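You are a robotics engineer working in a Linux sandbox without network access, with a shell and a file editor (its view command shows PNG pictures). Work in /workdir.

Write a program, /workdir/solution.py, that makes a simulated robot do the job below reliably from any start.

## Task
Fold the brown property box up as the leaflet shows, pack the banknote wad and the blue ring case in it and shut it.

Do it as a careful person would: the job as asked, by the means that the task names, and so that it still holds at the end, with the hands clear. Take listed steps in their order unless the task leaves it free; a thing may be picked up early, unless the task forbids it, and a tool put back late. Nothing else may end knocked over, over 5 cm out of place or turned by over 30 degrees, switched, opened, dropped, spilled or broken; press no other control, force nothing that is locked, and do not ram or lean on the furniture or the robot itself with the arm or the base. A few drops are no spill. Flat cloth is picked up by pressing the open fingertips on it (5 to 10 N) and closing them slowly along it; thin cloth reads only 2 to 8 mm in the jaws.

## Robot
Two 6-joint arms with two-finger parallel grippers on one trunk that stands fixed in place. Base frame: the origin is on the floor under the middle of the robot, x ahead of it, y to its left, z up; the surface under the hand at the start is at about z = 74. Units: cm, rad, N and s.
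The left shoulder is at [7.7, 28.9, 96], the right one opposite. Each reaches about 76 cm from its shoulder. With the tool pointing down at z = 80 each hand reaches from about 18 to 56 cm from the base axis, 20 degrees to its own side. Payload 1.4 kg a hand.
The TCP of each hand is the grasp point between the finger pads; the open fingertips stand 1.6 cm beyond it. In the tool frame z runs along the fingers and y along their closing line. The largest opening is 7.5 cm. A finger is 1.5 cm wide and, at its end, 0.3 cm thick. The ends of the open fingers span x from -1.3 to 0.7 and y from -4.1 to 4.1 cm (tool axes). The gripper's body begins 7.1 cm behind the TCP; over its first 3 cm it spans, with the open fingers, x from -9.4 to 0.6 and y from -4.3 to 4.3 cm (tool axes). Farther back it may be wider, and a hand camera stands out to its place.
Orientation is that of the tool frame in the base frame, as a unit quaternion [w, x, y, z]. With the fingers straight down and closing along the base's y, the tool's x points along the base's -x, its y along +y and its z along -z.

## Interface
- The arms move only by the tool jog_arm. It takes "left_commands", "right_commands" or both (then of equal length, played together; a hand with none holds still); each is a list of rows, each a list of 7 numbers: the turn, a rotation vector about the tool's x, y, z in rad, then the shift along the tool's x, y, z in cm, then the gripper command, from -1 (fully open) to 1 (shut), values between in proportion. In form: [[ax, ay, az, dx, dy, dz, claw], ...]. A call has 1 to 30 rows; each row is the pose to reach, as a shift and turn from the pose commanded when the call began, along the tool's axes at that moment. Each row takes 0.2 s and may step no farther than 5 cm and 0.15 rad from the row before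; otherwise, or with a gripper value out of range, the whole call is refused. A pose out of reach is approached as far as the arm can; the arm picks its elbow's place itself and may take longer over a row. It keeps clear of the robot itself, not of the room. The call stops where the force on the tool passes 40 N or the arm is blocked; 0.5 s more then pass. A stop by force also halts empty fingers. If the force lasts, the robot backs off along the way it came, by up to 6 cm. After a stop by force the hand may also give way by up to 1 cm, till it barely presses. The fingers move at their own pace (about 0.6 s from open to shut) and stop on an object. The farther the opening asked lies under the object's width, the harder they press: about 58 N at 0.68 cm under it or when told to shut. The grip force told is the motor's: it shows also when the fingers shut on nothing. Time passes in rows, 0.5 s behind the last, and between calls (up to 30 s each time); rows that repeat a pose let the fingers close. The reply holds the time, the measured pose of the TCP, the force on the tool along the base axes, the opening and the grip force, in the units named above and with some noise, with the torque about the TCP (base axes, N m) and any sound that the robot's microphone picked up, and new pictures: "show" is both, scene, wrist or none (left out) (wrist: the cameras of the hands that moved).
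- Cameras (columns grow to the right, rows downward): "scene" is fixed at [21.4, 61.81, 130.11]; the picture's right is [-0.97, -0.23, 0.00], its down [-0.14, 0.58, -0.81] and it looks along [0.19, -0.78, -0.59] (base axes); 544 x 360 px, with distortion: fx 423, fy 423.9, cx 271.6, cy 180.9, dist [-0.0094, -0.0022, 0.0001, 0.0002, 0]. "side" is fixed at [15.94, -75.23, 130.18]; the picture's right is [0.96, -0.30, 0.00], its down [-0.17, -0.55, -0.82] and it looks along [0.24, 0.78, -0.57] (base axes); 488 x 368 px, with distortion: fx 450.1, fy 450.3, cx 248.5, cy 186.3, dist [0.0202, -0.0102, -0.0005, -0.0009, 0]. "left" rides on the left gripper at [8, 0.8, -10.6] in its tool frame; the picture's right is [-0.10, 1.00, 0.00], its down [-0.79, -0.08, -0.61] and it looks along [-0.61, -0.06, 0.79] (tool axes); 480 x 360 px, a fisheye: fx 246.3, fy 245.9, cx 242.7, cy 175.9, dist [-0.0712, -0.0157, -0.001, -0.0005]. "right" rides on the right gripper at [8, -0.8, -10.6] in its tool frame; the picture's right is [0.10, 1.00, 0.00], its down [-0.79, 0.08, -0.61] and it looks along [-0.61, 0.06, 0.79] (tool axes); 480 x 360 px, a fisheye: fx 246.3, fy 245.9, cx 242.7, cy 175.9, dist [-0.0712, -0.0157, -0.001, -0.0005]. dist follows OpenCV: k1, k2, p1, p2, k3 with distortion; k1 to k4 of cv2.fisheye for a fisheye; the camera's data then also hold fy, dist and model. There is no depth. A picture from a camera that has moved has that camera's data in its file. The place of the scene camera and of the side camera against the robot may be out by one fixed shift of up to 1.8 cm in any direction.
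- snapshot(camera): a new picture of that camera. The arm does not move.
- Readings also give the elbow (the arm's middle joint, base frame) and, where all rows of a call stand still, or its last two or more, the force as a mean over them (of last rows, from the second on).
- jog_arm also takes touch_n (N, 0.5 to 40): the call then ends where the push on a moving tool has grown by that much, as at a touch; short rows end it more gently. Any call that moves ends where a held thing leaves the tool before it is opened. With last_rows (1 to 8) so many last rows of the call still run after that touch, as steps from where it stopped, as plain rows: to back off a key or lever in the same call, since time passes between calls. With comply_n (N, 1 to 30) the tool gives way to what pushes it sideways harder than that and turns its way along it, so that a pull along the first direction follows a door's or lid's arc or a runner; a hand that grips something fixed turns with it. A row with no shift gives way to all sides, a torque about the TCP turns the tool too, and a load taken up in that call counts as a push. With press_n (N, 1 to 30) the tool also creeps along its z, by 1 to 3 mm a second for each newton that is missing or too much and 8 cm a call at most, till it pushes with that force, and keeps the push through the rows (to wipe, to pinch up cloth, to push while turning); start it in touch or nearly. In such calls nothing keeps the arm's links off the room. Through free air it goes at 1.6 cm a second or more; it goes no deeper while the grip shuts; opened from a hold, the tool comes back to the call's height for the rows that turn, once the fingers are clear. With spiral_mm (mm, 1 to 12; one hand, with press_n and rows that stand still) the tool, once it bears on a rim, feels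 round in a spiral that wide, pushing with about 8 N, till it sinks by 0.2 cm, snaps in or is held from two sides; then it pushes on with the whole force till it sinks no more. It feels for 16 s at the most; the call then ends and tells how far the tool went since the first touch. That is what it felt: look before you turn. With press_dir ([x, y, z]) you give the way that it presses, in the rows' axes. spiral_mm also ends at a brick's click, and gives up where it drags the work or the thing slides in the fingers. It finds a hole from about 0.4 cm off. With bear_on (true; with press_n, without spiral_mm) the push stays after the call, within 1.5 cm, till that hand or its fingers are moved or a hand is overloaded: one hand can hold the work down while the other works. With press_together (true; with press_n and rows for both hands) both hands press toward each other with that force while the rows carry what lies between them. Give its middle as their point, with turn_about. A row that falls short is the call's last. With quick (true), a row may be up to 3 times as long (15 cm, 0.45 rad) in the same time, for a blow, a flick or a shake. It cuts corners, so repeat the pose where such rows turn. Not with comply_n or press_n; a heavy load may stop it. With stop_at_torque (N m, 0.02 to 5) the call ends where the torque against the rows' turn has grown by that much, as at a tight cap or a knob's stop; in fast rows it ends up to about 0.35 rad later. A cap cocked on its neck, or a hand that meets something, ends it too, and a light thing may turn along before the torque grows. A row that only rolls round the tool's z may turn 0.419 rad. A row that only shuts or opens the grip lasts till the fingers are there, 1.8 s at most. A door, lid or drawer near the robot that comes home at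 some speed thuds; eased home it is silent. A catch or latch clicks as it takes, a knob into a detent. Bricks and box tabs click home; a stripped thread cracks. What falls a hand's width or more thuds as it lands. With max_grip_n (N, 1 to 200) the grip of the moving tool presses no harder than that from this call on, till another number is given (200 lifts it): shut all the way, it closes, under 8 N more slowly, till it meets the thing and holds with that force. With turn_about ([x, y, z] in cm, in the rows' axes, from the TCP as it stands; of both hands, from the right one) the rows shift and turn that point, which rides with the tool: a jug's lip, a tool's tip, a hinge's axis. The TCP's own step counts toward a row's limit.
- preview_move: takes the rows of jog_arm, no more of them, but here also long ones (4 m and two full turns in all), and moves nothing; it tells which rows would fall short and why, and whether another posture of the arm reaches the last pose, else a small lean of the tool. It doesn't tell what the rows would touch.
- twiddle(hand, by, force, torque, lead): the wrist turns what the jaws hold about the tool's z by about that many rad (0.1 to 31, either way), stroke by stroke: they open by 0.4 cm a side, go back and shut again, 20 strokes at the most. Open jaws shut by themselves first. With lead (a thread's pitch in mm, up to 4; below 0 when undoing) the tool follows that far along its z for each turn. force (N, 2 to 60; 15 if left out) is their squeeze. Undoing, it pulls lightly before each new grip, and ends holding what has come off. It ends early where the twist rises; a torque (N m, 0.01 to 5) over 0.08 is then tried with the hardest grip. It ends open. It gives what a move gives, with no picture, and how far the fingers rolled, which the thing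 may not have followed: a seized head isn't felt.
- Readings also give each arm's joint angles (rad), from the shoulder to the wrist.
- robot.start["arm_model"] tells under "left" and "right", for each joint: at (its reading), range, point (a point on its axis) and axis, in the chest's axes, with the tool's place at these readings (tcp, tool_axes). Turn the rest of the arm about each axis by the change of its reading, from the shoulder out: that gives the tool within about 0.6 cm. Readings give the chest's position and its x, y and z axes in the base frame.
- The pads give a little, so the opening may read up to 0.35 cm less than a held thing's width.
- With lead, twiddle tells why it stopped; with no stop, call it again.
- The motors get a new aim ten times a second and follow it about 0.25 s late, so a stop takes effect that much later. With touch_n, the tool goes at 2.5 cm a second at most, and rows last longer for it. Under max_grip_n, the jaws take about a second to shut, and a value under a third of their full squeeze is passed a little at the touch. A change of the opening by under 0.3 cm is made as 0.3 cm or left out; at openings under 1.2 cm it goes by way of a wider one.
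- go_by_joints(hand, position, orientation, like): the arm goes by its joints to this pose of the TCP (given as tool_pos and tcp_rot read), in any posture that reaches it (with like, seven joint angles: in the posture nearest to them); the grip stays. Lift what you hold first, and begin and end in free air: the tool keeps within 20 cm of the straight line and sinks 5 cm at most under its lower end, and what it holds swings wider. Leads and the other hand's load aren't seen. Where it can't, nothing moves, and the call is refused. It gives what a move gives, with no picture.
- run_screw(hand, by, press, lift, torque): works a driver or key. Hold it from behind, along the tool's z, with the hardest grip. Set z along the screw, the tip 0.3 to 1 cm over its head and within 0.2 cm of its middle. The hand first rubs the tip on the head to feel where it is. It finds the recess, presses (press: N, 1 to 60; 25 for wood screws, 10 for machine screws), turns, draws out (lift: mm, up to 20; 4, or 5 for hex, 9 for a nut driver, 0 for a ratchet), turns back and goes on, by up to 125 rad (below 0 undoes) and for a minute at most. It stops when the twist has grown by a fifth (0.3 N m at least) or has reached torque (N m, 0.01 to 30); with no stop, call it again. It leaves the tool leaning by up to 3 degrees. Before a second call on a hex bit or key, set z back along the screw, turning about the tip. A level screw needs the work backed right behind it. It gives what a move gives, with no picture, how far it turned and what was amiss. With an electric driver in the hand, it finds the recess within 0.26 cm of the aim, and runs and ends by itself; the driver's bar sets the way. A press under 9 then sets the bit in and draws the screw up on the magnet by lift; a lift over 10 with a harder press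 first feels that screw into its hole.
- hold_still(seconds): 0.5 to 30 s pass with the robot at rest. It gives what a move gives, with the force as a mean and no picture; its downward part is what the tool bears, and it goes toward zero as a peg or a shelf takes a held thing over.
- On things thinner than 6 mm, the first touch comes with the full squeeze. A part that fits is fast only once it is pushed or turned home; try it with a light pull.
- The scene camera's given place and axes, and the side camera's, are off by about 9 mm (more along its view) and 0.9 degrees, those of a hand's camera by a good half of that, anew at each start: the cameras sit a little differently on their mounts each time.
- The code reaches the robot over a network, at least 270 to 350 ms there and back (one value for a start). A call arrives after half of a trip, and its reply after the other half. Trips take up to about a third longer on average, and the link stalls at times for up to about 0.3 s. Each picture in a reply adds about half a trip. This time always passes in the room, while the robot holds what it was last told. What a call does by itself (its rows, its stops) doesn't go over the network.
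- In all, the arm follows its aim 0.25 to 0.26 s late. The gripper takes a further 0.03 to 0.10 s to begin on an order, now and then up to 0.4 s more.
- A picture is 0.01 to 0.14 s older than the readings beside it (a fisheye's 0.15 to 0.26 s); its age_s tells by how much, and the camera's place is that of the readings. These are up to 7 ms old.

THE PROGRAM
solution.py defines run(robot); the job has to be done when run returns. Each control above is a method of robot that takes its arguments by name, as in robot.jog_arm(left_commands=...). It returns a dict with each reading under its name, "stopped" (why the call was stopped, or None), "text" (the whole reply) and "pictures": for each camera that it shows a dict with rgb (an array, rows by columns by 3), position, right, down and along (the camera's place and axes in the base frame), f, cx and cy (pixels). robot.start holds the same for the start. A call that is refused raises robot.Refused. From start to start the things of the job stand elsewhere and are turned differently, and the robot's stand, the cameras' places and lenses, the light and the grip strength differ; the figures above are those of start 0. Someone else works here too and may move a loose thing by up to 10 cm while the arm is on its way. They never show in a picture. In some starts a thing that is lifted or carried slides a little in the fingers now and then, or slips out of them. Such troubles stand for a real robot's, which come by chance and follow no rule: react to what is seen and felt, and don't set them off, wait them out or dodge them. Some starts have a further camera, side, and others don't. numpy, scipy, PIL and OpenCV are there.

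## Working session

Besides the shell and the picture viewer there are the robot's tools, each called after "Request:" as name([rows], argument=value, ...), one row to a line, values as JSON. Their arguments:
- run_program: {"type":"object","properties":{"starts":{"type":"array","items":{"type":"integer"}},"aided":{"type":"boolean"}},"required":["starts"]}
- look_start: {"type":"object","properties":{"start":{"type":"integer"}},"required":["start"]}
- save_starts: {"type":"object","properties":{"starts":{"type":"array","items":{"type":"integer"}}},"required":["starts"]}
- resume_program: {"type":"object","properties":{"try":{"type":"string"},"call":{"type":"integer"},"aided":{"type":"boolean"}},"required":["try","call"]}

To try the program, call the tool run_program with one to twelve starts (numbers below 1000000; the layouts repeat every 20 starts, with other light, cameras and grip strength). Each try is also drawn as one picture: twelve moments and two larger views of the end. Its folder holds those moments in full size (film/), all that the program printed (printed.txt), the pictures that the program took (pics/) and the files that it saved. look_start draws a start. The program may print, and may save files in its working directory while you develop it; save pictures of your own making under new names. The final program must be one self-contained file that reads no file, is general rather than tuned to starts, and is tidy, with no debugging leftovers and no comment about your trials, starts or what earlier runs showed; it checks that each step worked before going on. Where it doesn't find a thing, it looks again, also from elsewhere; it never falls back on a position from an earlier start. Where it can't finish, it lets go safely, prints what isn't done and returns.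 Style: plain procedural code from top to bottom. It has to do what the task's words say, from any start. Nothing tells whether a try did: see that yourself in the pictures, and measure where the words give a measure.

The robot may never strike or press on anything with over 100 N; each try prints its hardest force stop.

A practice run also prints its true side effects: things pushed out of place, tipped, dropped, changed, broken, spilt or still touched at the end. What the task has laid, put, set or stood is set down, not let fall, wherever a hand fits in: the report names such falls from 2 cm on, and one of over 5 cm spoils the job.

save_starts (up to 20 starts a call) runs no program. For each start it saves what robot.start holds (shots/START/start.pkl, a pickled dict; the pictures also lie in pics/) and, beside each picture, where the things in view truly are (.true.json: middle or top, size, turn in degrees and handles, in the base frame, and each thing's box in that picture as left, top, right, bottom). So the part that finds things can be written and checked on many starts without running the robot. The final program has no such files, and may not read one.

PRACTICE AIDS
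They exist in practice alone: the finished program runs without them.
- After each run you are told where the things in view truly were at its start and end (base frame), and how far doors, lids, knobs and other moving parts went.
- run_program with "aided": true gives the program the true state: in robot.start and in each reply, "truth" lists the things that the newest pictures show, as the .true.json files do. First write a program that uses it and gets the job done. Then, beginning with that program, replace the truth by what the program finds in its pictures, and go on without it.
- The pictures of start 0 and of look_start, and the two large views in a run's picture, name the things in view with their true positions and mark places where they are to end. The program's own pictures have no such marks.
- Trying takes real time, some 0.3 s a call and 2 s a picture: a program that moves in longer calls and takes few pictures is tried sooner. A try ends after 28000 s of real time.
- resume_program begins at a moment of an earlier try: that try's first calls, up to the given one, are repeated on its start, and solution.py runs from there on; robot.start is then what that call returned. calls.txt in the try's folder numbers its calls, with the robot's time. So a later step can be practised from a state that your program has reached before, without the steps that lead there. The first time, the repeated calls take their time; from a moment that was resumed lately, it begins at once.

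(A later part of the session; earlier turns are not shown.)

```bash
cd /workdir && ls && wc -l src/*.py
```

```text
L
_e.py
_t.py
brief.sh
build.py
cache
cam.py
dev.py
dry.py
dry_stubs.py
ed.py
final.py
last.sh
m.png
mkfind.py
mkfit.py
mkitem.py
moment.py
mont.py
old
pics
runs
shots
solution.py
src
start0
sum.sh
t.py
t2.py
tblank.py
tfind.py
tfit.py
tr.py
v
  188 src/a_arm.py
  261 src/b_move.py
  339 src/c_see.py
  216 src/c_track.py
  120 src/c_u_items.py
  769 src/d_steps.py
   95 src/e_main.py
  162 src/z_dbg.py
 2150 total
```

```bash
cd /workdir && cat src/d_steps.py
```

```text
# ---------------------------------------------------------------- hand poses and holds

def grip(h, camera, lean, pitch=0.0, yaw=0.0):
    """Fingers down with the camera 'in' (over the box), 'out' or 'near' (toward the robot); then the hand
    leans out to its own side, is pitched toward the robot and yawed toward it, all in degrees."""
    s = SIDE[h]
    R = aim(-EZ, {'in': -s * EY, 'out': s * EY, 'near': -EX}[camera])
    leaning, pitching = turn(EX, -s * lean), turn(EY, -pitch)
    return turn(EZ, s * yaw) @ (leaning @ pitching if camera == 'near' else pitching @ leaning) @ R


def spot(h, u, v, z):
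    """A point of the box frame, with v counted toward the hand's own side."""
    return np.array([u, SIDE[h] * v, z], float)


def wanted(h):
    """The hand's last waypoint in the box frame: point, orientation, opening."""
    p, R, gap, _ = S['want'][h]
    return apply(inv(S['box']), p), S['box'][:3, :3].T @ R, gap


def anchor(h):
    """Goes on from where the fingertips have really got to."""
    S['want'][h] = (apply(S['box'], tip(h)),) + S['want'][h][1:]
    return tip(h)


def lowest(R):
    """How far the shut fingertips reach under the point between them."""
    return max(-0.6 * R[2, 0], 0.5 * R[2, 0]) + 0.27 * abs(R[2, 1])


def landing(p, R, gap, force):
    """Waypoints that set the fingertips down on the point p, and only then press."""
    p = p + (lowest(R) - 0.2) * EZ
    return [at(p + EZ, R, gap), at(p + 0.4 * EZ, R, gap), at(p, R, gap), at(p, R, gap), at(p, R, gap, -force * EZ)]


def braced(h, points):
    """Ways for both hands, by which the holding hand pushes back as hard as this one pushes."""
    p, R, gap, push = S['want'][OTHER[h]]
    return {h: points, OTHER[h]: [(p, R, gap, push * EZ - 0.7 * point[3] * [1, 1, 0]) for point in points]}


def follow(h, points, limit=3.0):
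    """Pushes along the waypoints, aiming beyond each by what the fingertips fell short before."""
    lead, before = np.zeros(3), wanted(h)[0]
    for p, *rest in points:
        for _ in range(5):
            go({h: [at(p + lead, *rest)]})
            short = p - tip(h)
            rep(f'f {p.round(1)} err {(tip(h) - p).round(1)} g{gap_of(h)} F{felt(h).round()}')
            lead = lead + 0.7 * short
            lead *= min(1, limit / np.linalg.norm(lead))
            if np.linalg.norm(felt(h)) > 14:
                raise Failed('the card jammed')
            if short @ unit(p - before) < 0.45:
                break
        before = p


def rise(*hands, height=7):
    ways = {}
    for h in hands:
        p, R, gap = wanted(h)
        ways[h] = [at(p, R, gap), at(p + 0.5 * EZ, R, gap), at(p + height * EZ, R, gap)]
    go(ways, step=2, rest=0)


def let_go(h, gap=3, out=7):
    """Opens the jaws to the gap and draws them back, but not toward the other hand."""
    p, R, shut = wanted(h)
    gap, (u, v, z) = max(gap, shut), -out * R[:, 2]
    S['hold'][h] = None
    go({h: [at(p, R, shut), at(p, R, gap), at(p, R, gap), at(p + spot(h, u, max(SIDE[h] * v, 0), z), R, gap)]},
       step=1.5, max_grip_n=200)


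def release(h):
    """Ends the hold that a hand has, if any. The front wall springs back unless something else keeps it up."""
    if S['hold'][h] == 'front' != S['hold'][OTHER[h]] and not any(map(rolled, HANDS)):
        S['fold']['front'] *= 0.45
    if S['hold'][h] == 'pin':
        S['hold'][h] = None
        rise(h, height=3)
    elif S['hold'][h] in ITEMS:
        put_aside(h)
    elif S['hold'][h] == 'wing':
        unclamp_wing(h)
    elif S['hold'][h]:
        let_go(h)


def pin(h, u, v, R, gap, force):
    """Holds the card down on the table with the fingertips."""
    release(h)
    p = spot(h, u, v, CARD)
    travel(h, at(p + 3 * EZ, R, gap))
    go({h: landing(p, R, gap, force)}, step=2)
    S['hold'][h] = 'pin'


def pinch(h, way, hold=None):
    """Goes along a way at whose end the jaws shut on the card, and keeps note of the hold."""
    go({h: way}, rest=3, max_grip_n=200); rep('pinched', h)
    if gap_of(h) < CARD / 3:
        raise Failed('the jaws missed the card')
    S['hold'][h] = hold


def expect(name, low, high):
    if not low <= S['fold'][name] <= high:
        raise Failed(f'the {name} crease stands at {S["fold"][name]:.0f} degrees')


# ---------------------------------------------------------------- picking up and setting down

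GRASP, CARRY, HOVER, OVER_WALL = 0.6, 1.8, 5.0, 7.4  # heights of the fingertips


def best_grasp(name, pitches, widest):
    """The hand, place, orientation and width by which an item is taken most easily."""
    x, y, yaw = S['items'][name]
    h = 'left' if y > 0 else 'right'
    options = []
    for k, pitch in product(range(4), pitches):
        base, R, width = on_table(x, y, yaw + 90 * (k + 1)), grip(h, 'near', 0, pitch), ITEMS[name][k % 2]
        (q, low), (_, high) = (posture(h, at(z * EZ, R, base=base)) for z in (GRASP, HOVER))
        if width <= widest and min(low, high) > 0.1 and clearances(h, q, OPEN, *in_the_way(OTHER[h]))[1] > 1:
            options.append((min(low, high) + 0.3 * base[0, 0] - width, (h, base, R, width)))
    if not options:
        raise Failed(f'the {name} is out of reach')
    return max(options, key=lambda option: option[0])[1]


def look_at_item(name):
    """Looks at an item from close by, and seeks it anew if it is not where it was. Tells whether it was there."""
    x, y, _ = S['items'][name]
    h = 'left' if y > 0 else 'right'
    dx, dy, _ = [x, y, 0] - S['arm'][h]['point'][0]
    back, pitch = (np.interp(np.hypot(dx, dy), [51, 65], ends) for ends in ((5, 12), (25, 55)))
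    travel(h, at([-back, 0, 12], grip(h, 'near', 0, pitch), OPEN, base=on_table(x, y, np.degrees(np.arctan2(dy, dx)))), rest=2)
    score, place = fit_item([trace_edges(look(h)[0])], name, S['items'][name])
    if score > 0.77:
        S['items'][name] = place
        return True
    find_item(name)
    return np.hypot(*S['items'][name][:2] - [x, y]) < 1


def carry(h, way, step=2):
    """Moves the item that a hand holds, and makes sure before and after that it is still in the fingers."""
    if gap_of(h) > 1.3:
        go({h: way}, step=step)
    if gap_of(h) <= 1.3:
        S['hold'][h] = None
        raise Failed('it slipped from the fingers')


def pick(name, pitches=(33,), widest=6):
    """Takes an item by its sides and lifts it a little. Gives the hand."""
    for _ in range(6):
        if not look_at_item(name):
            continue
        h, base, S['grasp'], width = best_grasp(name, pitches, widest)
        over, on = (at(z * EZ, S['grasp'], OPEN, base=base) for z in (HOVER, GRASP))
        travel(h, over)
        go({h: [on]})
        go({h: [at(GRASP * EZ, S['grasp'], base=base)]}, rest=5, max_grip_n=20); rep('grip', h)
        if abs(gap_of(h) - width) < 0.4 and tip(h)[2] < GRASP + 0.5:
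            S['hold'][h] = name
            del S['items'][name]
            carry(h, [at(CARRY * EZ, S['grasp'], base=base)], 1)
            return h
        go({h: [on, over]}, step=2, max_grip_n=200)
        find_item(name)
    raise Failed(f'the {name} could not be picked up')


def set_down(h, base, height):
    """Lowers what the hand holds, lets go of it and rises."""
    carry(h, [at(GRASP * EZ, S['grasp'], base=base)], 1); rep('down', h)
    if tip(h)[2] > GRASP + 1.2:
        raise Failed('it came down on something')
    gap = min(gap_of(h) + 0.8, OPEN)
    S['hold'][h] = None
    go({h: [at(GRASP * EZ, S['grasp'], gap, base=base)]}, rest=3)
    go({h: [at(height * EZ, S['grasp'], gap, base=base)]}, step=2, max_grip_n=200)


def put_aside(h):
    """Sets the item that a hand holds where the hands do not pass while they fold the box."""
    name, narrow = S['hold'][h], gap_of(h) < 6
    goal = on_table(45, SIDE[h] * 39.5, 0 if narrow else -SIDE[h] * 45)
    p, R, _ = wanted(h)
    if all(map(rolled, HANDS)) and abs(p[1]) < 14:
        carry(h, [at(q, R) for q in ((p[0], p[1], OVER_WALL), spot(h, -1, 18, OVER_WALL), spot(h, -1, 18, CARRY))])
    carry(h, [at(CARRY * EZ, S['grasp'], base=goal)])
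    set_down(h, goal, HOVER)
    S['items'][name] = place_of(goal) + [0, 0, 90 * narrow]


def parked(name):
    return abs(S['items'][name][1]) > 37.5


def park(name):
    h = pick(name, (0, 15, 33, 45), 7)
    put_aside(h)
    look_at_item(name)
    travel(h, home(h))
    if not parked(name):
        raise Failed(f'the {name} is not where it was set down')


def free_berth(h):
    """Where (v) an item goes: in the hand's own half of the box, or in the middle of the room beside the other item."""
    for name, place in S['packed'].items():
        taken = placed(SHAPES[name], place)[:, 1]
        return (taken.min() - 6.9) / 2 if place[1] > 0 else (taken.max() + 6.9) / 2
    return SIDE[h] * 2.9


def pack(name):
    clear_hands()
    if not lies_at(S['work'], 3):
        hold_lid('left' if S['box'][1, 3] > 0 else 'right', 88, S['work'])
        clear_hands()
    h = pick(name)
    v = free_berth(h)
    carry(h, [at(spot(h, -1, 18, CARRY), S['grasp'])])
    see_box([OTHER[h]])
    travel(OTHER[h], home(OTHER[h]))
    if not lies_at(S['work'], 4):
        raise Failed('the box has moved')
    carry(h, [at(p, S['grasp']) for p in (spot(h, -1, 18, OVER_WALL), (-1, v, OVER_WALL), (0, v, OVER_WALL - 0.4))])
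    inject('over', h)  # dev
    set_down(h, S['box'] @ frame(p=(0.1, v, 0)), 9)
    note('packed', true_item(name))
    S['packed'][name] = np.array([0.1, v, 90])
    travel(h, home(h))


# ---------------------------------------------------------------- laying the blank out

# Fingertip point, way of the fingers and side of the camera, for the left hand.
STUDY = np.array([[(2, 8, 15), (0.1, -0.1, -1), (-0.3, 1, 0)],
                  [(6, 0, 11), (0.45, -0.1, -1), (-1, 0, 0)],
                  [(3, 2, 7), (0.1, -0.8, -1), (-1, 0, 0)],
                  [(6, 10, 7), (0.3, -1, -0.9), (-0.3, -1, 0)],
                  [(-6, 3, 7), (-0.25, -0.3, -1), (0, 1, 0)],
                  [(8, 4, 7), (0.5, -0.4, -1), (0.3, 1, 0)],
                  [(0, 15, 7), (0.0, 0.2, -1), (-1, 0, 0)]])


def clear_place(x, swept):
    """The place nearest to (x, 0) at which these points of the box frame keep off the leaflet."""
    shifts = [(back, y) for back, y in product(np.arange(0, 9.5, 0.5), (0, 3, 6, 8)) if back < 3 or y >= 6]
    for back, y in sorted(shifts, key=lambda shift: shift[0] + 0.3 * shift[1]):
        place = on_table(x - back, y, 0)
        if off_leaflet(apply(place, swept)) > 1.5:
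            break
    return place


def plan_places():
    """Chooses where the box is worked on: within reach and well on the table, which begins some way before the blank."""
    x = S['places'][0][0]
    near = np.clip(x - 9, 36, 40)
    S['flat'] = clear_place(near, [(24.5, v, 0) for v in range(-7, 27, 3)] + [(18, -12, 0)])
    S['upright'] = clear_place(near, [(17, v, 0) for v in range(-24, 25, 3)])
    S['work'] = on_table(np.clip(x - 6.5, 38, 43), 0, 0)
    note('places', place_of(S['flat']), place_of(S['upright']), place_of(S['work']))


def drag_hold(h):
    """Where a hand presses on the blank to slide it: farther out, the closer the blank lies to the robot's plate."""
    x = apply(S['box'], spot(h, 1, 11, 0))[0]
    u, v, yaw = (np.interp(x, [19, 24, 30], values) for values in ((8, 3.5, 1), (7.5, 10, 11), (25, 30, 40)))
    return spot(h, u, v, CARD), S['box'][:3, :3].T @ grip(h, 'out', 25, yaw=yaw)


def slide(goal, force):
    """Slides the box to its goal under the fingertips of both hands, which press on it."""
    start, end = place_of(S['box']), place_of(goal)
    held = {h: anchor(h) for h in HANDS}
    pulls = {h: force * (0.5 * unit(apply(goal, p) - apply(S['box'], p)) - EZ) for h, p in held.items()}
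    places = [on_table(*(start + s * (end - start))) for s in (0, 0.25, 0.5, 0.75, 1)]
    go({h: [(apply(B, held[h]), S['want'][h][1], 0.0, pulls[h]) for B in places] for h in HANDS})
    S['box'] = goal
    for _ in range(4):
        lags = {h: goal[:3, :3] @ (held[h] - tip(h)) * [1, 1, 0] for h in HANDS}
        rep(f'lags {lags}')
        if max(np.linalg.norm(lag) for lag in lags.values()) < 0.25:
            break
        go({h: [(S['want'][h][0] + lags[h],) + S['want'][h][1:]] for h in HANDS})
    go({h: [at(tip(h), wanted(h)[1], 0, -force * EZ)] for h in HANDS}, rest=0)


def lies_at(goal, slack=1.0):
    off = place_of(inv(goal) @ S['box'])
    return np.hypot(*off[:2]) < 1.2 * slack and abs(off[2]) < 3 * slack


def drag_blank(goal):
    """Brings the blank to where both hands can work on it."""
    for _ in range(4):
        if lies_at(goal):
            return
        points = {h: drag_hold(h) for h in HANDS}
        swing({h: [at(p + 7 * EZ, R)] for h, (p, R) in points.items()}, rest=0)
        go({h: landing(p, R, 0, 5) for h, (p, R) in points.items()}, step=2)
        slide(goal, 5)
        S['places'].append(place_of(goal))
        rise(*HANDS)
        swing({h: [at(spot(h, 2, 12, 14), grip(h, 'out', 10, yaw=20), OPEN)] for h in HANDS}, rest=2)
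        if not any([add_view(view, 15) for view in look(*HANDS)]) and not any([add_view(view, 15) for view in survey(1)]):
            raise Failed('the flat box was lost from view')
        calibrate()
    raise Failed('the flat box could not be slid into reach')


def lay_out():
    views = find_blank()
    find_leaflet(views)
    for name in ITEMS:
        find_item(name, views)
    study_blank(STUDY[:3])
    find_leaflet(views)
    plan_places()


def settle_blank():
    drag_blank(S['flat'])
    study_blank(STUDY)
    S['studied'] = True


# ---------------------------------------------------------------- the back wall

def catch_edge(h, R, gap, edge, inward):
    """Sets the fingertips on the table and brings them up against an edge of the card."""
    outside = edge - 1.1 * inward
    travel(h, at(outside + 2.5 * EZ, R, gap))
    go({h: landing(outside, R, gap, 3)})
    p = anchor(h)
    go({h: [at(p, R, gap, -EZ), at(p + 0.8 * inward, R, gap, 2 * inward - EZ)]}, step=0.3)
    for push in (3, 6):
        if np.linalg.norm(anchor(h) - edge) > 2:
            break
        go(braced(h, [at(tip(h), R, gap, push * inward - 2 * EZ)]))
    return anchor(h)


def lift_edge(h, gap, leans, force):
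    """Pushes on the edge of a wing, toward its crease, and carries it up by friction."""
    inward, R = spot(h, 0, -1, 0), grip(h, 'near', leans[0], 20)
    edge = spot(h, 15.7, 12, 0) + gap / 2 * R @ inward
    start = catch_edge(h, R, gap, edge, inward)
    for angles in ((0.3, 1, 4, 7), (9.5,), (12,), (15,), (18,), (22,), (27,), (32,), (37,)):
        way = []
        for a in angles:
            Q, R = turn(SIDE[h] * EX, a), grip(h, 'near', np.interp(a, [0, 1, 7], leans), 20)
            push, lift = np.interp(a, [4, 12], [6, force]), np.interp(a, [0, 1, 7, 17], [-1.5, 0, 1.1, 3.2])
            way.append(at(start + 4.2 * (inward - Q @ inward), R, gap, Q @ (push * inward + lift * EZ)))
        go({h: way}, step=0.15); rep(f'f pry {a} {tip(h) - wanted(h)[0]}')
        if (tip(h) - wanted(h)[0]) @ inward > 0.9:
< truncated lines 369-440 >
...def point(back, a, r, gap):
        wing = panel_poses({**S['fold'], 'back': back, h + ' wing': a})[h + ' wing']
        return at(apply(wing, spot(h, 15, WING + r, 0)), turn(SIDE[h] * EZ, a) @ grip(h, 'out', 30), gap)
    if S['fold']['front'] > 20:
        hold_front(OTHER[h], 88)
    elif not S['hold'][OTHER[h]]:
        pin(OTHER[h], 0, 16.5, grip(OTHER[h], 'out', 41), 7, 18)
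    back, bent = S['fold']['back'], S['fold'][h + ' wing']
    travel(h, point(back, bent, 6, 4.5))
    go({h: [point(a, bent, 2.7, gap) for a, gap in ((back, 4.5), (back, 1.5), (88, 1.5), (88, 0))]}, rest=2)
    go({h: [point(88, a, 2.7, 0) for a in (0, -15, -27)]}, rest=2); rep('turned')
    go({h: [point(88, *rest) for rest in ((-15, 2.7, 0), (-5, 2.7, 0), (-5, 2.7, 4), (-5, 2.7, 4), (-5, 7, 4))]})
    see_box([h], {h + ' wing': (0, 12), 'back': (84, 6)})
    expect(h + ' wing', -25, 14)


def on_lid(h, angle, gap, out=0, push=0):
    """The waypoint with the jaws round the lid and one of its wings, or so far out from there."""
    R = grip(h, 'out', 60, angle - 90)
    return at(lid_point(h, angle, 9, 7) - out * R[:, 2], R, gap, -push * EZ)


def hold_lid(h, angle, goal=None):
    """Takes the upright lid in the jaws, slides the box to a goal and holds it down with the lid at the angle."""
    now = max(S['fold']['back'] + 0.45 * S['fold']['lid'], 79)
    if S['hold'][h] != 'lid':
        release(h)
        travel(h, on_lid(h, now, 6.5, 8))
        pinch(h, [on_lid(h, now, 6.5), on_lid(h, now, 0)], 'lid')
    release(OTHER[h])
    go({h: [on_lid(h, angle, 0)]}, rest=0)
    if goal is not None:
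        S['box'] = goal
    go({h: [on_lid(h, angle, 0), on_lid(h, angle, 0, push=10)]})
    see_box([OTHER[h]], {'back': (angle, 6)}, 1.0)


# ---------------------------------------------------------------- the front wall and the ears

def on_front(h, angle, gap, tilt=0, reach=2.4, push=0, lean=35):
    """The waypoint with the jaws round the front wall, which stands at this angle to the table while the floor
    is tilted up about the back crease."""
    crease = DEEP * EX + turn(EY, tilt) @ spot(h, -2 * DEEP, 4, CARD / 2)
    return at(crease + turn(EY, angle) @ [-reach, 0, 0], grip(h, 'out', lean, 90 - angle), gap, -push * EZ)


def tip_back(h):
    """Pushes the lid down on the table, so that the floor stands up with the front wall on top."""
    if not lies_at(S['flat'], 2):
        hold_lid(h, 84, S['flat'])
    release(h)
    R = grip(h, 'out', 35, 20)
    travel(OTHER[h], home(OTHER[h]))
    travel(h, at(lid_point(h, 110, 11, 5), R))
    go({h: [at(lid_point(h, a, 11, 5), R) for a in (90, 70, 50, 30)]}, step=0.6, rest=4)
    go({h: [at(spot(h, 14, 14, 10), R)]}, step=2)
    see_box([h], {'floor': (70, 30), 'back': (70, 4)}, 1.5)
    expect('floor', 55, 105)


def raise_front(h):
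    """Takes the front wall of the box that lies on its back, and bends it while setting the box down again."""
    if S['fold']['floor'] < 55:
        tip_back(OTHER[h])
    tilt, start = S['fold']['floor'], place_of(S['box'])
    travel(OTHER[h], home(OTHER[h]))
    travel(h, on_front(h, tilt, 6, tilt, 8))
    pinch(h, [on_front(h, tilt, 6, tilt), on_front(h, tilt, 0, tilt)], 'front')
    go({h: [on_front(h, 62, 0, 62), on_front(h, 62, 0, 62, push=4), on_front(h, 90, 0, 50, push=4)]}); rep('bent', h)
    way = []
    for a, part in ((35, 0.5), (17, 1), (0, 1)):
        S['box'] = on_table(*start + part * (place_of(S['work']) - start))
        way.append(on_front(h, 90, 0, a, push=1))
    go({h: way + [on_front(h, 80, 0), on_front(h, 80, 0, push=12)]}); rep('down', h)
    see_box([OTHER[h]], {'floor': (0, 1), 'front': (80, 8)}, 1.5)
    expect('front', 65, 100)


def hold_front(h, angle):
    """Takes the front wall in the jaws, stands it at the angle and holds the box down by it, in its working place."""
    if 'front' not in S['hold'].values() and S['box'][0, 3] < 35.5:
        hold_lid(OTHER[h], 84, S['work'])
    now, gap = max(S['fold']['front'], 68), np.interp(S['fold']['front'], [45, 68], [7.4, 4.5])
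    if S['hold'][h] != 'front':
        release(h)
        travel(h, on_front(h, now, gap, reach=7.5, lean=44))
        pinch(h, [on_front(h, now, opening, lean=44) for opening in (gap, 0)], 'front')
        S['fold']['front'] = now
        release(OTHER[h])
    p, R, _ = wanted(h)
    T = hinge((-DEEP, 0, 0), EY, np.radians(angle - now))
    if not lies_at(S['work'], 1.5):
        go({h: [at(p, R)]}, rest=0)
        S['box'] = S['work']
    go({h: [at(apply(T, p), T[:3, :3] @ R), at(apply(T, p), T[:3, :3] @ R, 0, -12 * EZ)]})
    see_box([OTHER[h]], {'front': (angle, 6), 'back': (S['fold']['back'], 5)}, 1.0)


def fold_ear(h, wall):
    """Sweeps an ear of the 'back' or 'front' wall inward, far enough for it to spring back square."""
    name, end = f'{h} {wall} ear', 1 if wall == 'back' else -1
    crease = spot(h, end * (DEEP + 0.2), EAR, 2.0 if end > 0 else 1.6)

    def point(a, more=0):
        if end > 0:
            R = grip(h, 'near', *(np.interp(a, [20, 90, 140], ends) for ends in ((60, 55, 42), (0, 5, 35), (0, 25, 42))))
        else:
            R = grip(h, 'out', np.interp(a, [40, 150], [35, 40]), np.interp(a, [40, 150], [8, -10]))
        r = np.interp(a, [40, 90], [3.6, 3.3]) + more
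        return crease + r * spot(h, -end * np.sin(np.radians(a)), np.cos(np.radians(a)), 0), R
    if wall == 'back':
        hold_lid(OTHER[h], 84, S['upright'])
    else:
        hold_front(OTHER[h], 80)
    first = S['fold'][name] - 35
    travel(h, at(*point(first, 2)))
    go({h: [at(*point(a)) for a in (first, -30, -10, 15) if a >= first]})
    follow(h, [point(a) for a in (40, 65, 90, 115, 135, 150, 162, 168) if a > first], 2); rep('swept', h)
    go({h: [at(*point(a)) for a in (140, 110, 80, 60)] + [at(*point(50, 2.5))]})
    see_box([h], {name: (96, 25)})
    expect(name, 78, 125)


# ---------------------------------------------------------------- the side walls

# Places (v, z) of the inner and the outer fingertip, by which a side flap is stood up and rolled over.
STAND_UP = [((15.8, 3.2), (16.3, 2.4)), ((14, 5.4), (15.5, 2.7)), ((11.8, 7), (13.8, 3)), ((9.5, 7.6), (11.8, 3)),
            ((8.2, 7.9), (10.4, 3))]
ROLL_OVER = [((6.8, 7.9), (9.2, 3)), ((5.8, 7.1), (8.8, 3)), ((5.3, 6), (8.7, 3)), ((5.2, 4.8), (8.7, 3)),
             ((5.4, 3.8), (8.7, 2.8)), ((5.9, 2.9), (8.7, 2.5)), ((6.5, 2.2), (8.7, 2.1))]


def side_creases(h):
    return tuple(f'{h} {name}' for name in ('outer', 'top', 'inner', 'front ear', 'back ear'))


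def rolled(h):
    """Whether a side wall is in its place, be its tab home or not."""
    outer, top, inner = (S['fold'][name] for name in side_creases(h)[:3])
    return outer > 80 and outer + top + inner > 255


def jaws(h, inner, outer):
    """The waypoint that puts the two fingertips at these places (v, z)."""
    (v, z), (dv, dz) = np.add(inner, outer) / 2, np.subtract(outer, inner)
    return spot(h, -1.5, v, z), grip(h, 'near', np.degrees(np.arctan2(-dz, dv)), 23), np.hypot(dv, dz)


def in_wall(h, v, lean, gap, push=0, z=1.1):
    """The waypoint with the jaws round a side wall, or over it."""
    return at(spot(h, -1.3 - z / 6, v, z), grip(h, 'near', lean, 21), gap, -push * EZ)


def rock_wall(h):
    """Squeezes the rolled wall and rocks it: one way lifts its tab over the floor, the other draws it into its slot."""
    go({h: [in_wall(h, 7.9, -7, 0)]}, rest=5, max_grip_n=8); rep('f shut', h)
    go({h: [in_wall(h, 8.1, 3, 0), in_wall(h, 8, 10, 0)]}, step=0.3); rep('f out', h)
    go({h: [in_wall(h, 8, 10, 0, 8)]}, rest=3, max_grip_n=45)
    for v, lean in ((8.35, 0), (8.4, -7), (8.5, -14), (8.65, -19)):
        go({h: [in_wall(h, v, lean, 0, 8)]}, step=0.3, rest=2); rep(f'f in {lean}', h)
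        if h in S['clicked'] or gap_of(h) > 0.9 - 0.07 * lean:
            break
    rep(f'seated {lean}')


def seat_tab(h):
    go({h: [in_wall(h, 7.9, -7, 2.8)]})
    inject('seat', h)  # dev
    for _ in range(3):
        rock_wall(h)
        if h in S['clicked']:
            break
    go({h: [at(*wanted(h)[:2], 3), in_wall(h, 8.35, 0, 3), in_wall(h, 8.35, 0, 3, z=7), in_wall(h, 16, 20, 3, z=9)]},
       max_grip_n=200)


def roll_side(h):
    """Gets the fingers under a side flap, stands it up and rolls it over the ears until its tab is home."""
    o, was_rolled = OTHER[h], rolled(h)
    S['clicked'].discard(h)
    hold_front(o, 88)
    R = grip(h, 'near', 55, 28)
    travel(h, at(spot(h, 0, 22, 1.5), R))
    held = wanted(o)
    tilted = S['box'] @ hinge(spot(o, 0, WIDE, 0), SIDE[h] * EX, np.radians(8))
    go({o: [at(*held, -2 * EZ), at(*held, -2 * EZ, base=tilted)]})
    go({h: [at(spot(h, 0, 20, 0.6), R), at(spot(h, 0, 16.5, 0.6), R), at(spot(h, 0, 16.5, 2), R)]})
    go({o: [at(*held, -2 * EZ), at(*held, -12 * EZ)]})
    go({h: [at(*jaws(h, *pair)) for pair in STAND_UP]}); rep('up', h)
    follow(h, [jaws(h, *pair) for pair in ROLL_OVER], 4); rep('rolled', h)
    seat_tab(h)
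    see_box([h], {'back': (87, 5), h + ' wing': (S['fold'][h + ' wing'], 35), **dict.fromkeys(side_creases(h), (90, 3))})
    if not rolled(h):
        raise Failed(f'the {h} wall has sprung open')
    if was_rolled:  # a wall that stays put through all this without a click was home already
        S['clicked'].add(h)
    if h not in S['clicked']:
        raise Failed(f'the {h} wall did not click home')


# ---------------------------------------------------------------- the lid

def round_wing(h, a, beyond=0, push=0, fold=None):
    """The waypoint with one finger behind the lid and the other behind its wing, which is folded by a degrees."""
    along, front = turn(EZ, a)[:2] @ [beyond + np.interp(a, [120, 170], [2.9, 2.3]), -0.3, 0]
    rear = min(front, -np.interp(a, [100, 140], [1, 0.1]))
    lid = panel_poses({**S['fold'], **(fold or {})})['lid']
    p, R = spot(h, DEEP + HIGH + 4.9, WING + 0.1 + along, (front + rear) / 2), lid[:3, :3]
    return apply(lid, p), R @ turn(EY, 90) @ grip(h, 'out', 72), front - rear, push * R @ turn(SIDE[h] * EX, a) @ EZ


def clamp_wing(h):
    """Folds a wing flat against the lid and keeps both in the jaws."""
    first = S['fold'][h + ' wing'] - 25
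    travel(h, at(*round_wing(h, first / 2, 3.5)))
    go({h: [at(*round_wing(h, a)) for a in (first, 5)]})
    follow(h, [round_wing(h, a, push=np.interp(a, [45, 110], [2, 1])) for a in (30, 45, 60, 75, 90, 112, 135, 155)], 4)
    go({h: [at(*round_wing(h, 178)[:2])]}, rest=5, max_grip_n=20); rep('clamped', h)
    S['hold'][h] = 'wing'


def clamp_wings():
    """Clamps wings that were folded before, both at once so that the box stays put."""
    first = min(S['fold'][h + ' wing'] for h in HANDS) - 25
    for h in HANDS:
        travel(h, at(*round_wing(h, first / 2, 3.5)))
    sweep = list(zip(np.linspace(first, 160, 6), (0, 1, 2, 2, 2, 2)))
    go({h: [at(*round_wing(h, a, push=push)) for a, push in sweep] for h in HANDS}, step=0.5)
    go({h: [at(*round_wing(h, 178)[:2])] for h in HANDS}, rest=5, max_grip_n=20); rep('clamped', *HANDS)
    S['hold'] = dict.fromkeys(HANDS, 'wing')


def unclamp_wing(h):
    """Lets a clamped wing spring back along its arc, so that it does not drag the box after the hand."""
    S['hold'][h] = None
    go({h: [at(*round_wing(h, a)) for a in (178, 155, 135, 112, 90, 70)] + [at(*round_wing(h, 35, 3.5))]}, max_grip_n=200)


def fold_wings(h):
    """Folds both wings in and the lid half way; the other hand keeps its wing clamped."""
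    o = OTHER[h]
    if S['fold'][o + ' wing'] > 40:
        clamp_wings()
    else:
        hold_lid(o, 88, S['work'])
        clamp_wing(h)
        go({h: [at(*wanted(h), -10 * EZ)]})
        release(o)
        see_box([o], {h + ' wing': (170, 3), 'lid': (0, 8)})
        clamp_wing(o)
    folds = [{'back': 90, 'lid': lid} for lid in np.linspace(S['fold']['lid'], 45, 5)[1:]]
    go({k: [at(*round_wing(k, 178, fold=fold)[:2], 0, -3 * EZ) for fold in folds] for k in HANDS}, max_grip_n=200); rep('lid', *HANDS)
    let_go(h, 1.8)
    see_box([h], {h + ' wing': (103, 12), o + ' wing': (170, 3), 'lid': (45, 10)}, 1.0)
    expect(h + ' wing', 90, 130)


def round_corner(h, lid, tuck, push=0.0):
    """The waypoint with one finger on the tuck flap and the other over the lid, or on it once the flap is folded."""
    poses = panel_poses({**S['fold'], 'back': 90, 'lid': lid, 'tuck': tuck})
    far = apply(poses['lid'], spot(h, DEEP + HIGH + 6.3, 2.5, -0.1))
    near = apply(poses['tuck'], spot(h, DEEP + HIGH + LID + 3.2, 2.5, -0.1))
    du, _, dz = far - near
    dz = max(dz, 0.25 * du)
    return (near + [du / 2, 0, dz / 2], grip(h, 'out', 25, np.degrees(np.arctan2(dz, du))), np.hypot(du, dz),
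            push * poses['tuck'][:3, 2])


def fold_tuck(h):
    o = OTHER[h]
    p, R, _ = wanted(o)
    travel(h, home(h))
    S['box'] = on_table(41, 4, 15)
    go({o: [at(p, R, 0, -EZ)]}, rest=0)
    go({o: [at(p, R, 0, -5 * EZ)]})
    see_box([h], {'lid': (45, 8)}, 1.0)
    lid = S['fold']['lid'] + S['fold']['back'] - 90
    p, R, gap, _ = round_corner(h, lid, 0)
    travel(h, at(p + 3 * EZ, R, gap))
    go({h: [at(p + 0.5 * EZ, R, gap)]})
    for a, push in ((25, 3.5), (50, 3.5), (75, 3.5), (95, 3), (114, 3)):
        go(braced(h, [at(*round_corner(h, lid + 1, a, push))])); rep(f'tuck {a}', h)


def straddle(h, near, far):
    """The waypoint that puts the two fingertips at these places (u, z) over the box."""
    (u, z), (du, dz) = np.add(near, far) / 2, np.subtract(far, near)
    return spot(h, u, 2.5, z), grip(h, 'out', 25, np.degrees(np.arctan2(dz, du))), np.hypot(du, dz)


def shut_lid(h):
    o = OTHER[h]
    held, lid = {k: S['want'][k] for k in HANDS}, S['fold']['lid'] + S['fold']['back'] - 90
    for a in (54, 62, 69):
        T = S['box'] @ hinge((DEEP, 0, HIGH), -EY, np.radians(a - lid)) @ inv(S['box'])
        go({k: [at(*held[k][:3], base=T)[:3] + held[k][3:]] for k in HANDS}); rep(f'lid {a}', h, o)
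    inject('lid', h)  # dev
    go({k: [at(*wanted(k), -EZ)] for k in HANDS})
    let_go(o, 1.4); rep('o left')
    for near, far, push in (((-4.6, 5.7), (-1.1, 7), 2), ((-5.6, 6.1), (-1.3, 6.3), 3),
                            ((-6, 6.3), (-1.5, 5.15), 3), ((-6, 6.3), (-1.5, 5.15), 8)):
        go({h: [at(*straddle(h, near, far), -push * EZ)]}); rep(f'shut', h)


def press_lid(h):
    p = apply(panel_poses(S['fold'])['lid'], spot(h, DEEP + HIGH + 7.5, 0, 0))
    R = grip(h, 'out', 20, 5)
    travel(h, at(p + 3 * EZ, R))
    go({h: [at(p, R), at((p[0], 0, HIGH), R), at((p[0], 0, HIGH), R, 0, -8 * EZ)]}, step=0.5)


def is_shut():
    return S['fold']['back'] + S['fold']['lid'] > 175


def close_box(h):
    if S['fold']['lid'] < 65:
        fold_wings(h)
        fold_tuck(h)
        shut_lid(h)
    else:
        travel(OTHER[h], home(OTHER[h]))
        press_lid(h)
    S['fold'].update({'lid': 88, 'tuck': 88, 'left wing': 103, 'right wing': 103})
    rise(h, height=5)
    see_box(HANDS, {'back': (90, 2), 'lid': (88, 25), 'tuck': (88, 12)}, 1.0)
    if not is_shut():
        raise Failed('the lid stands open')
```

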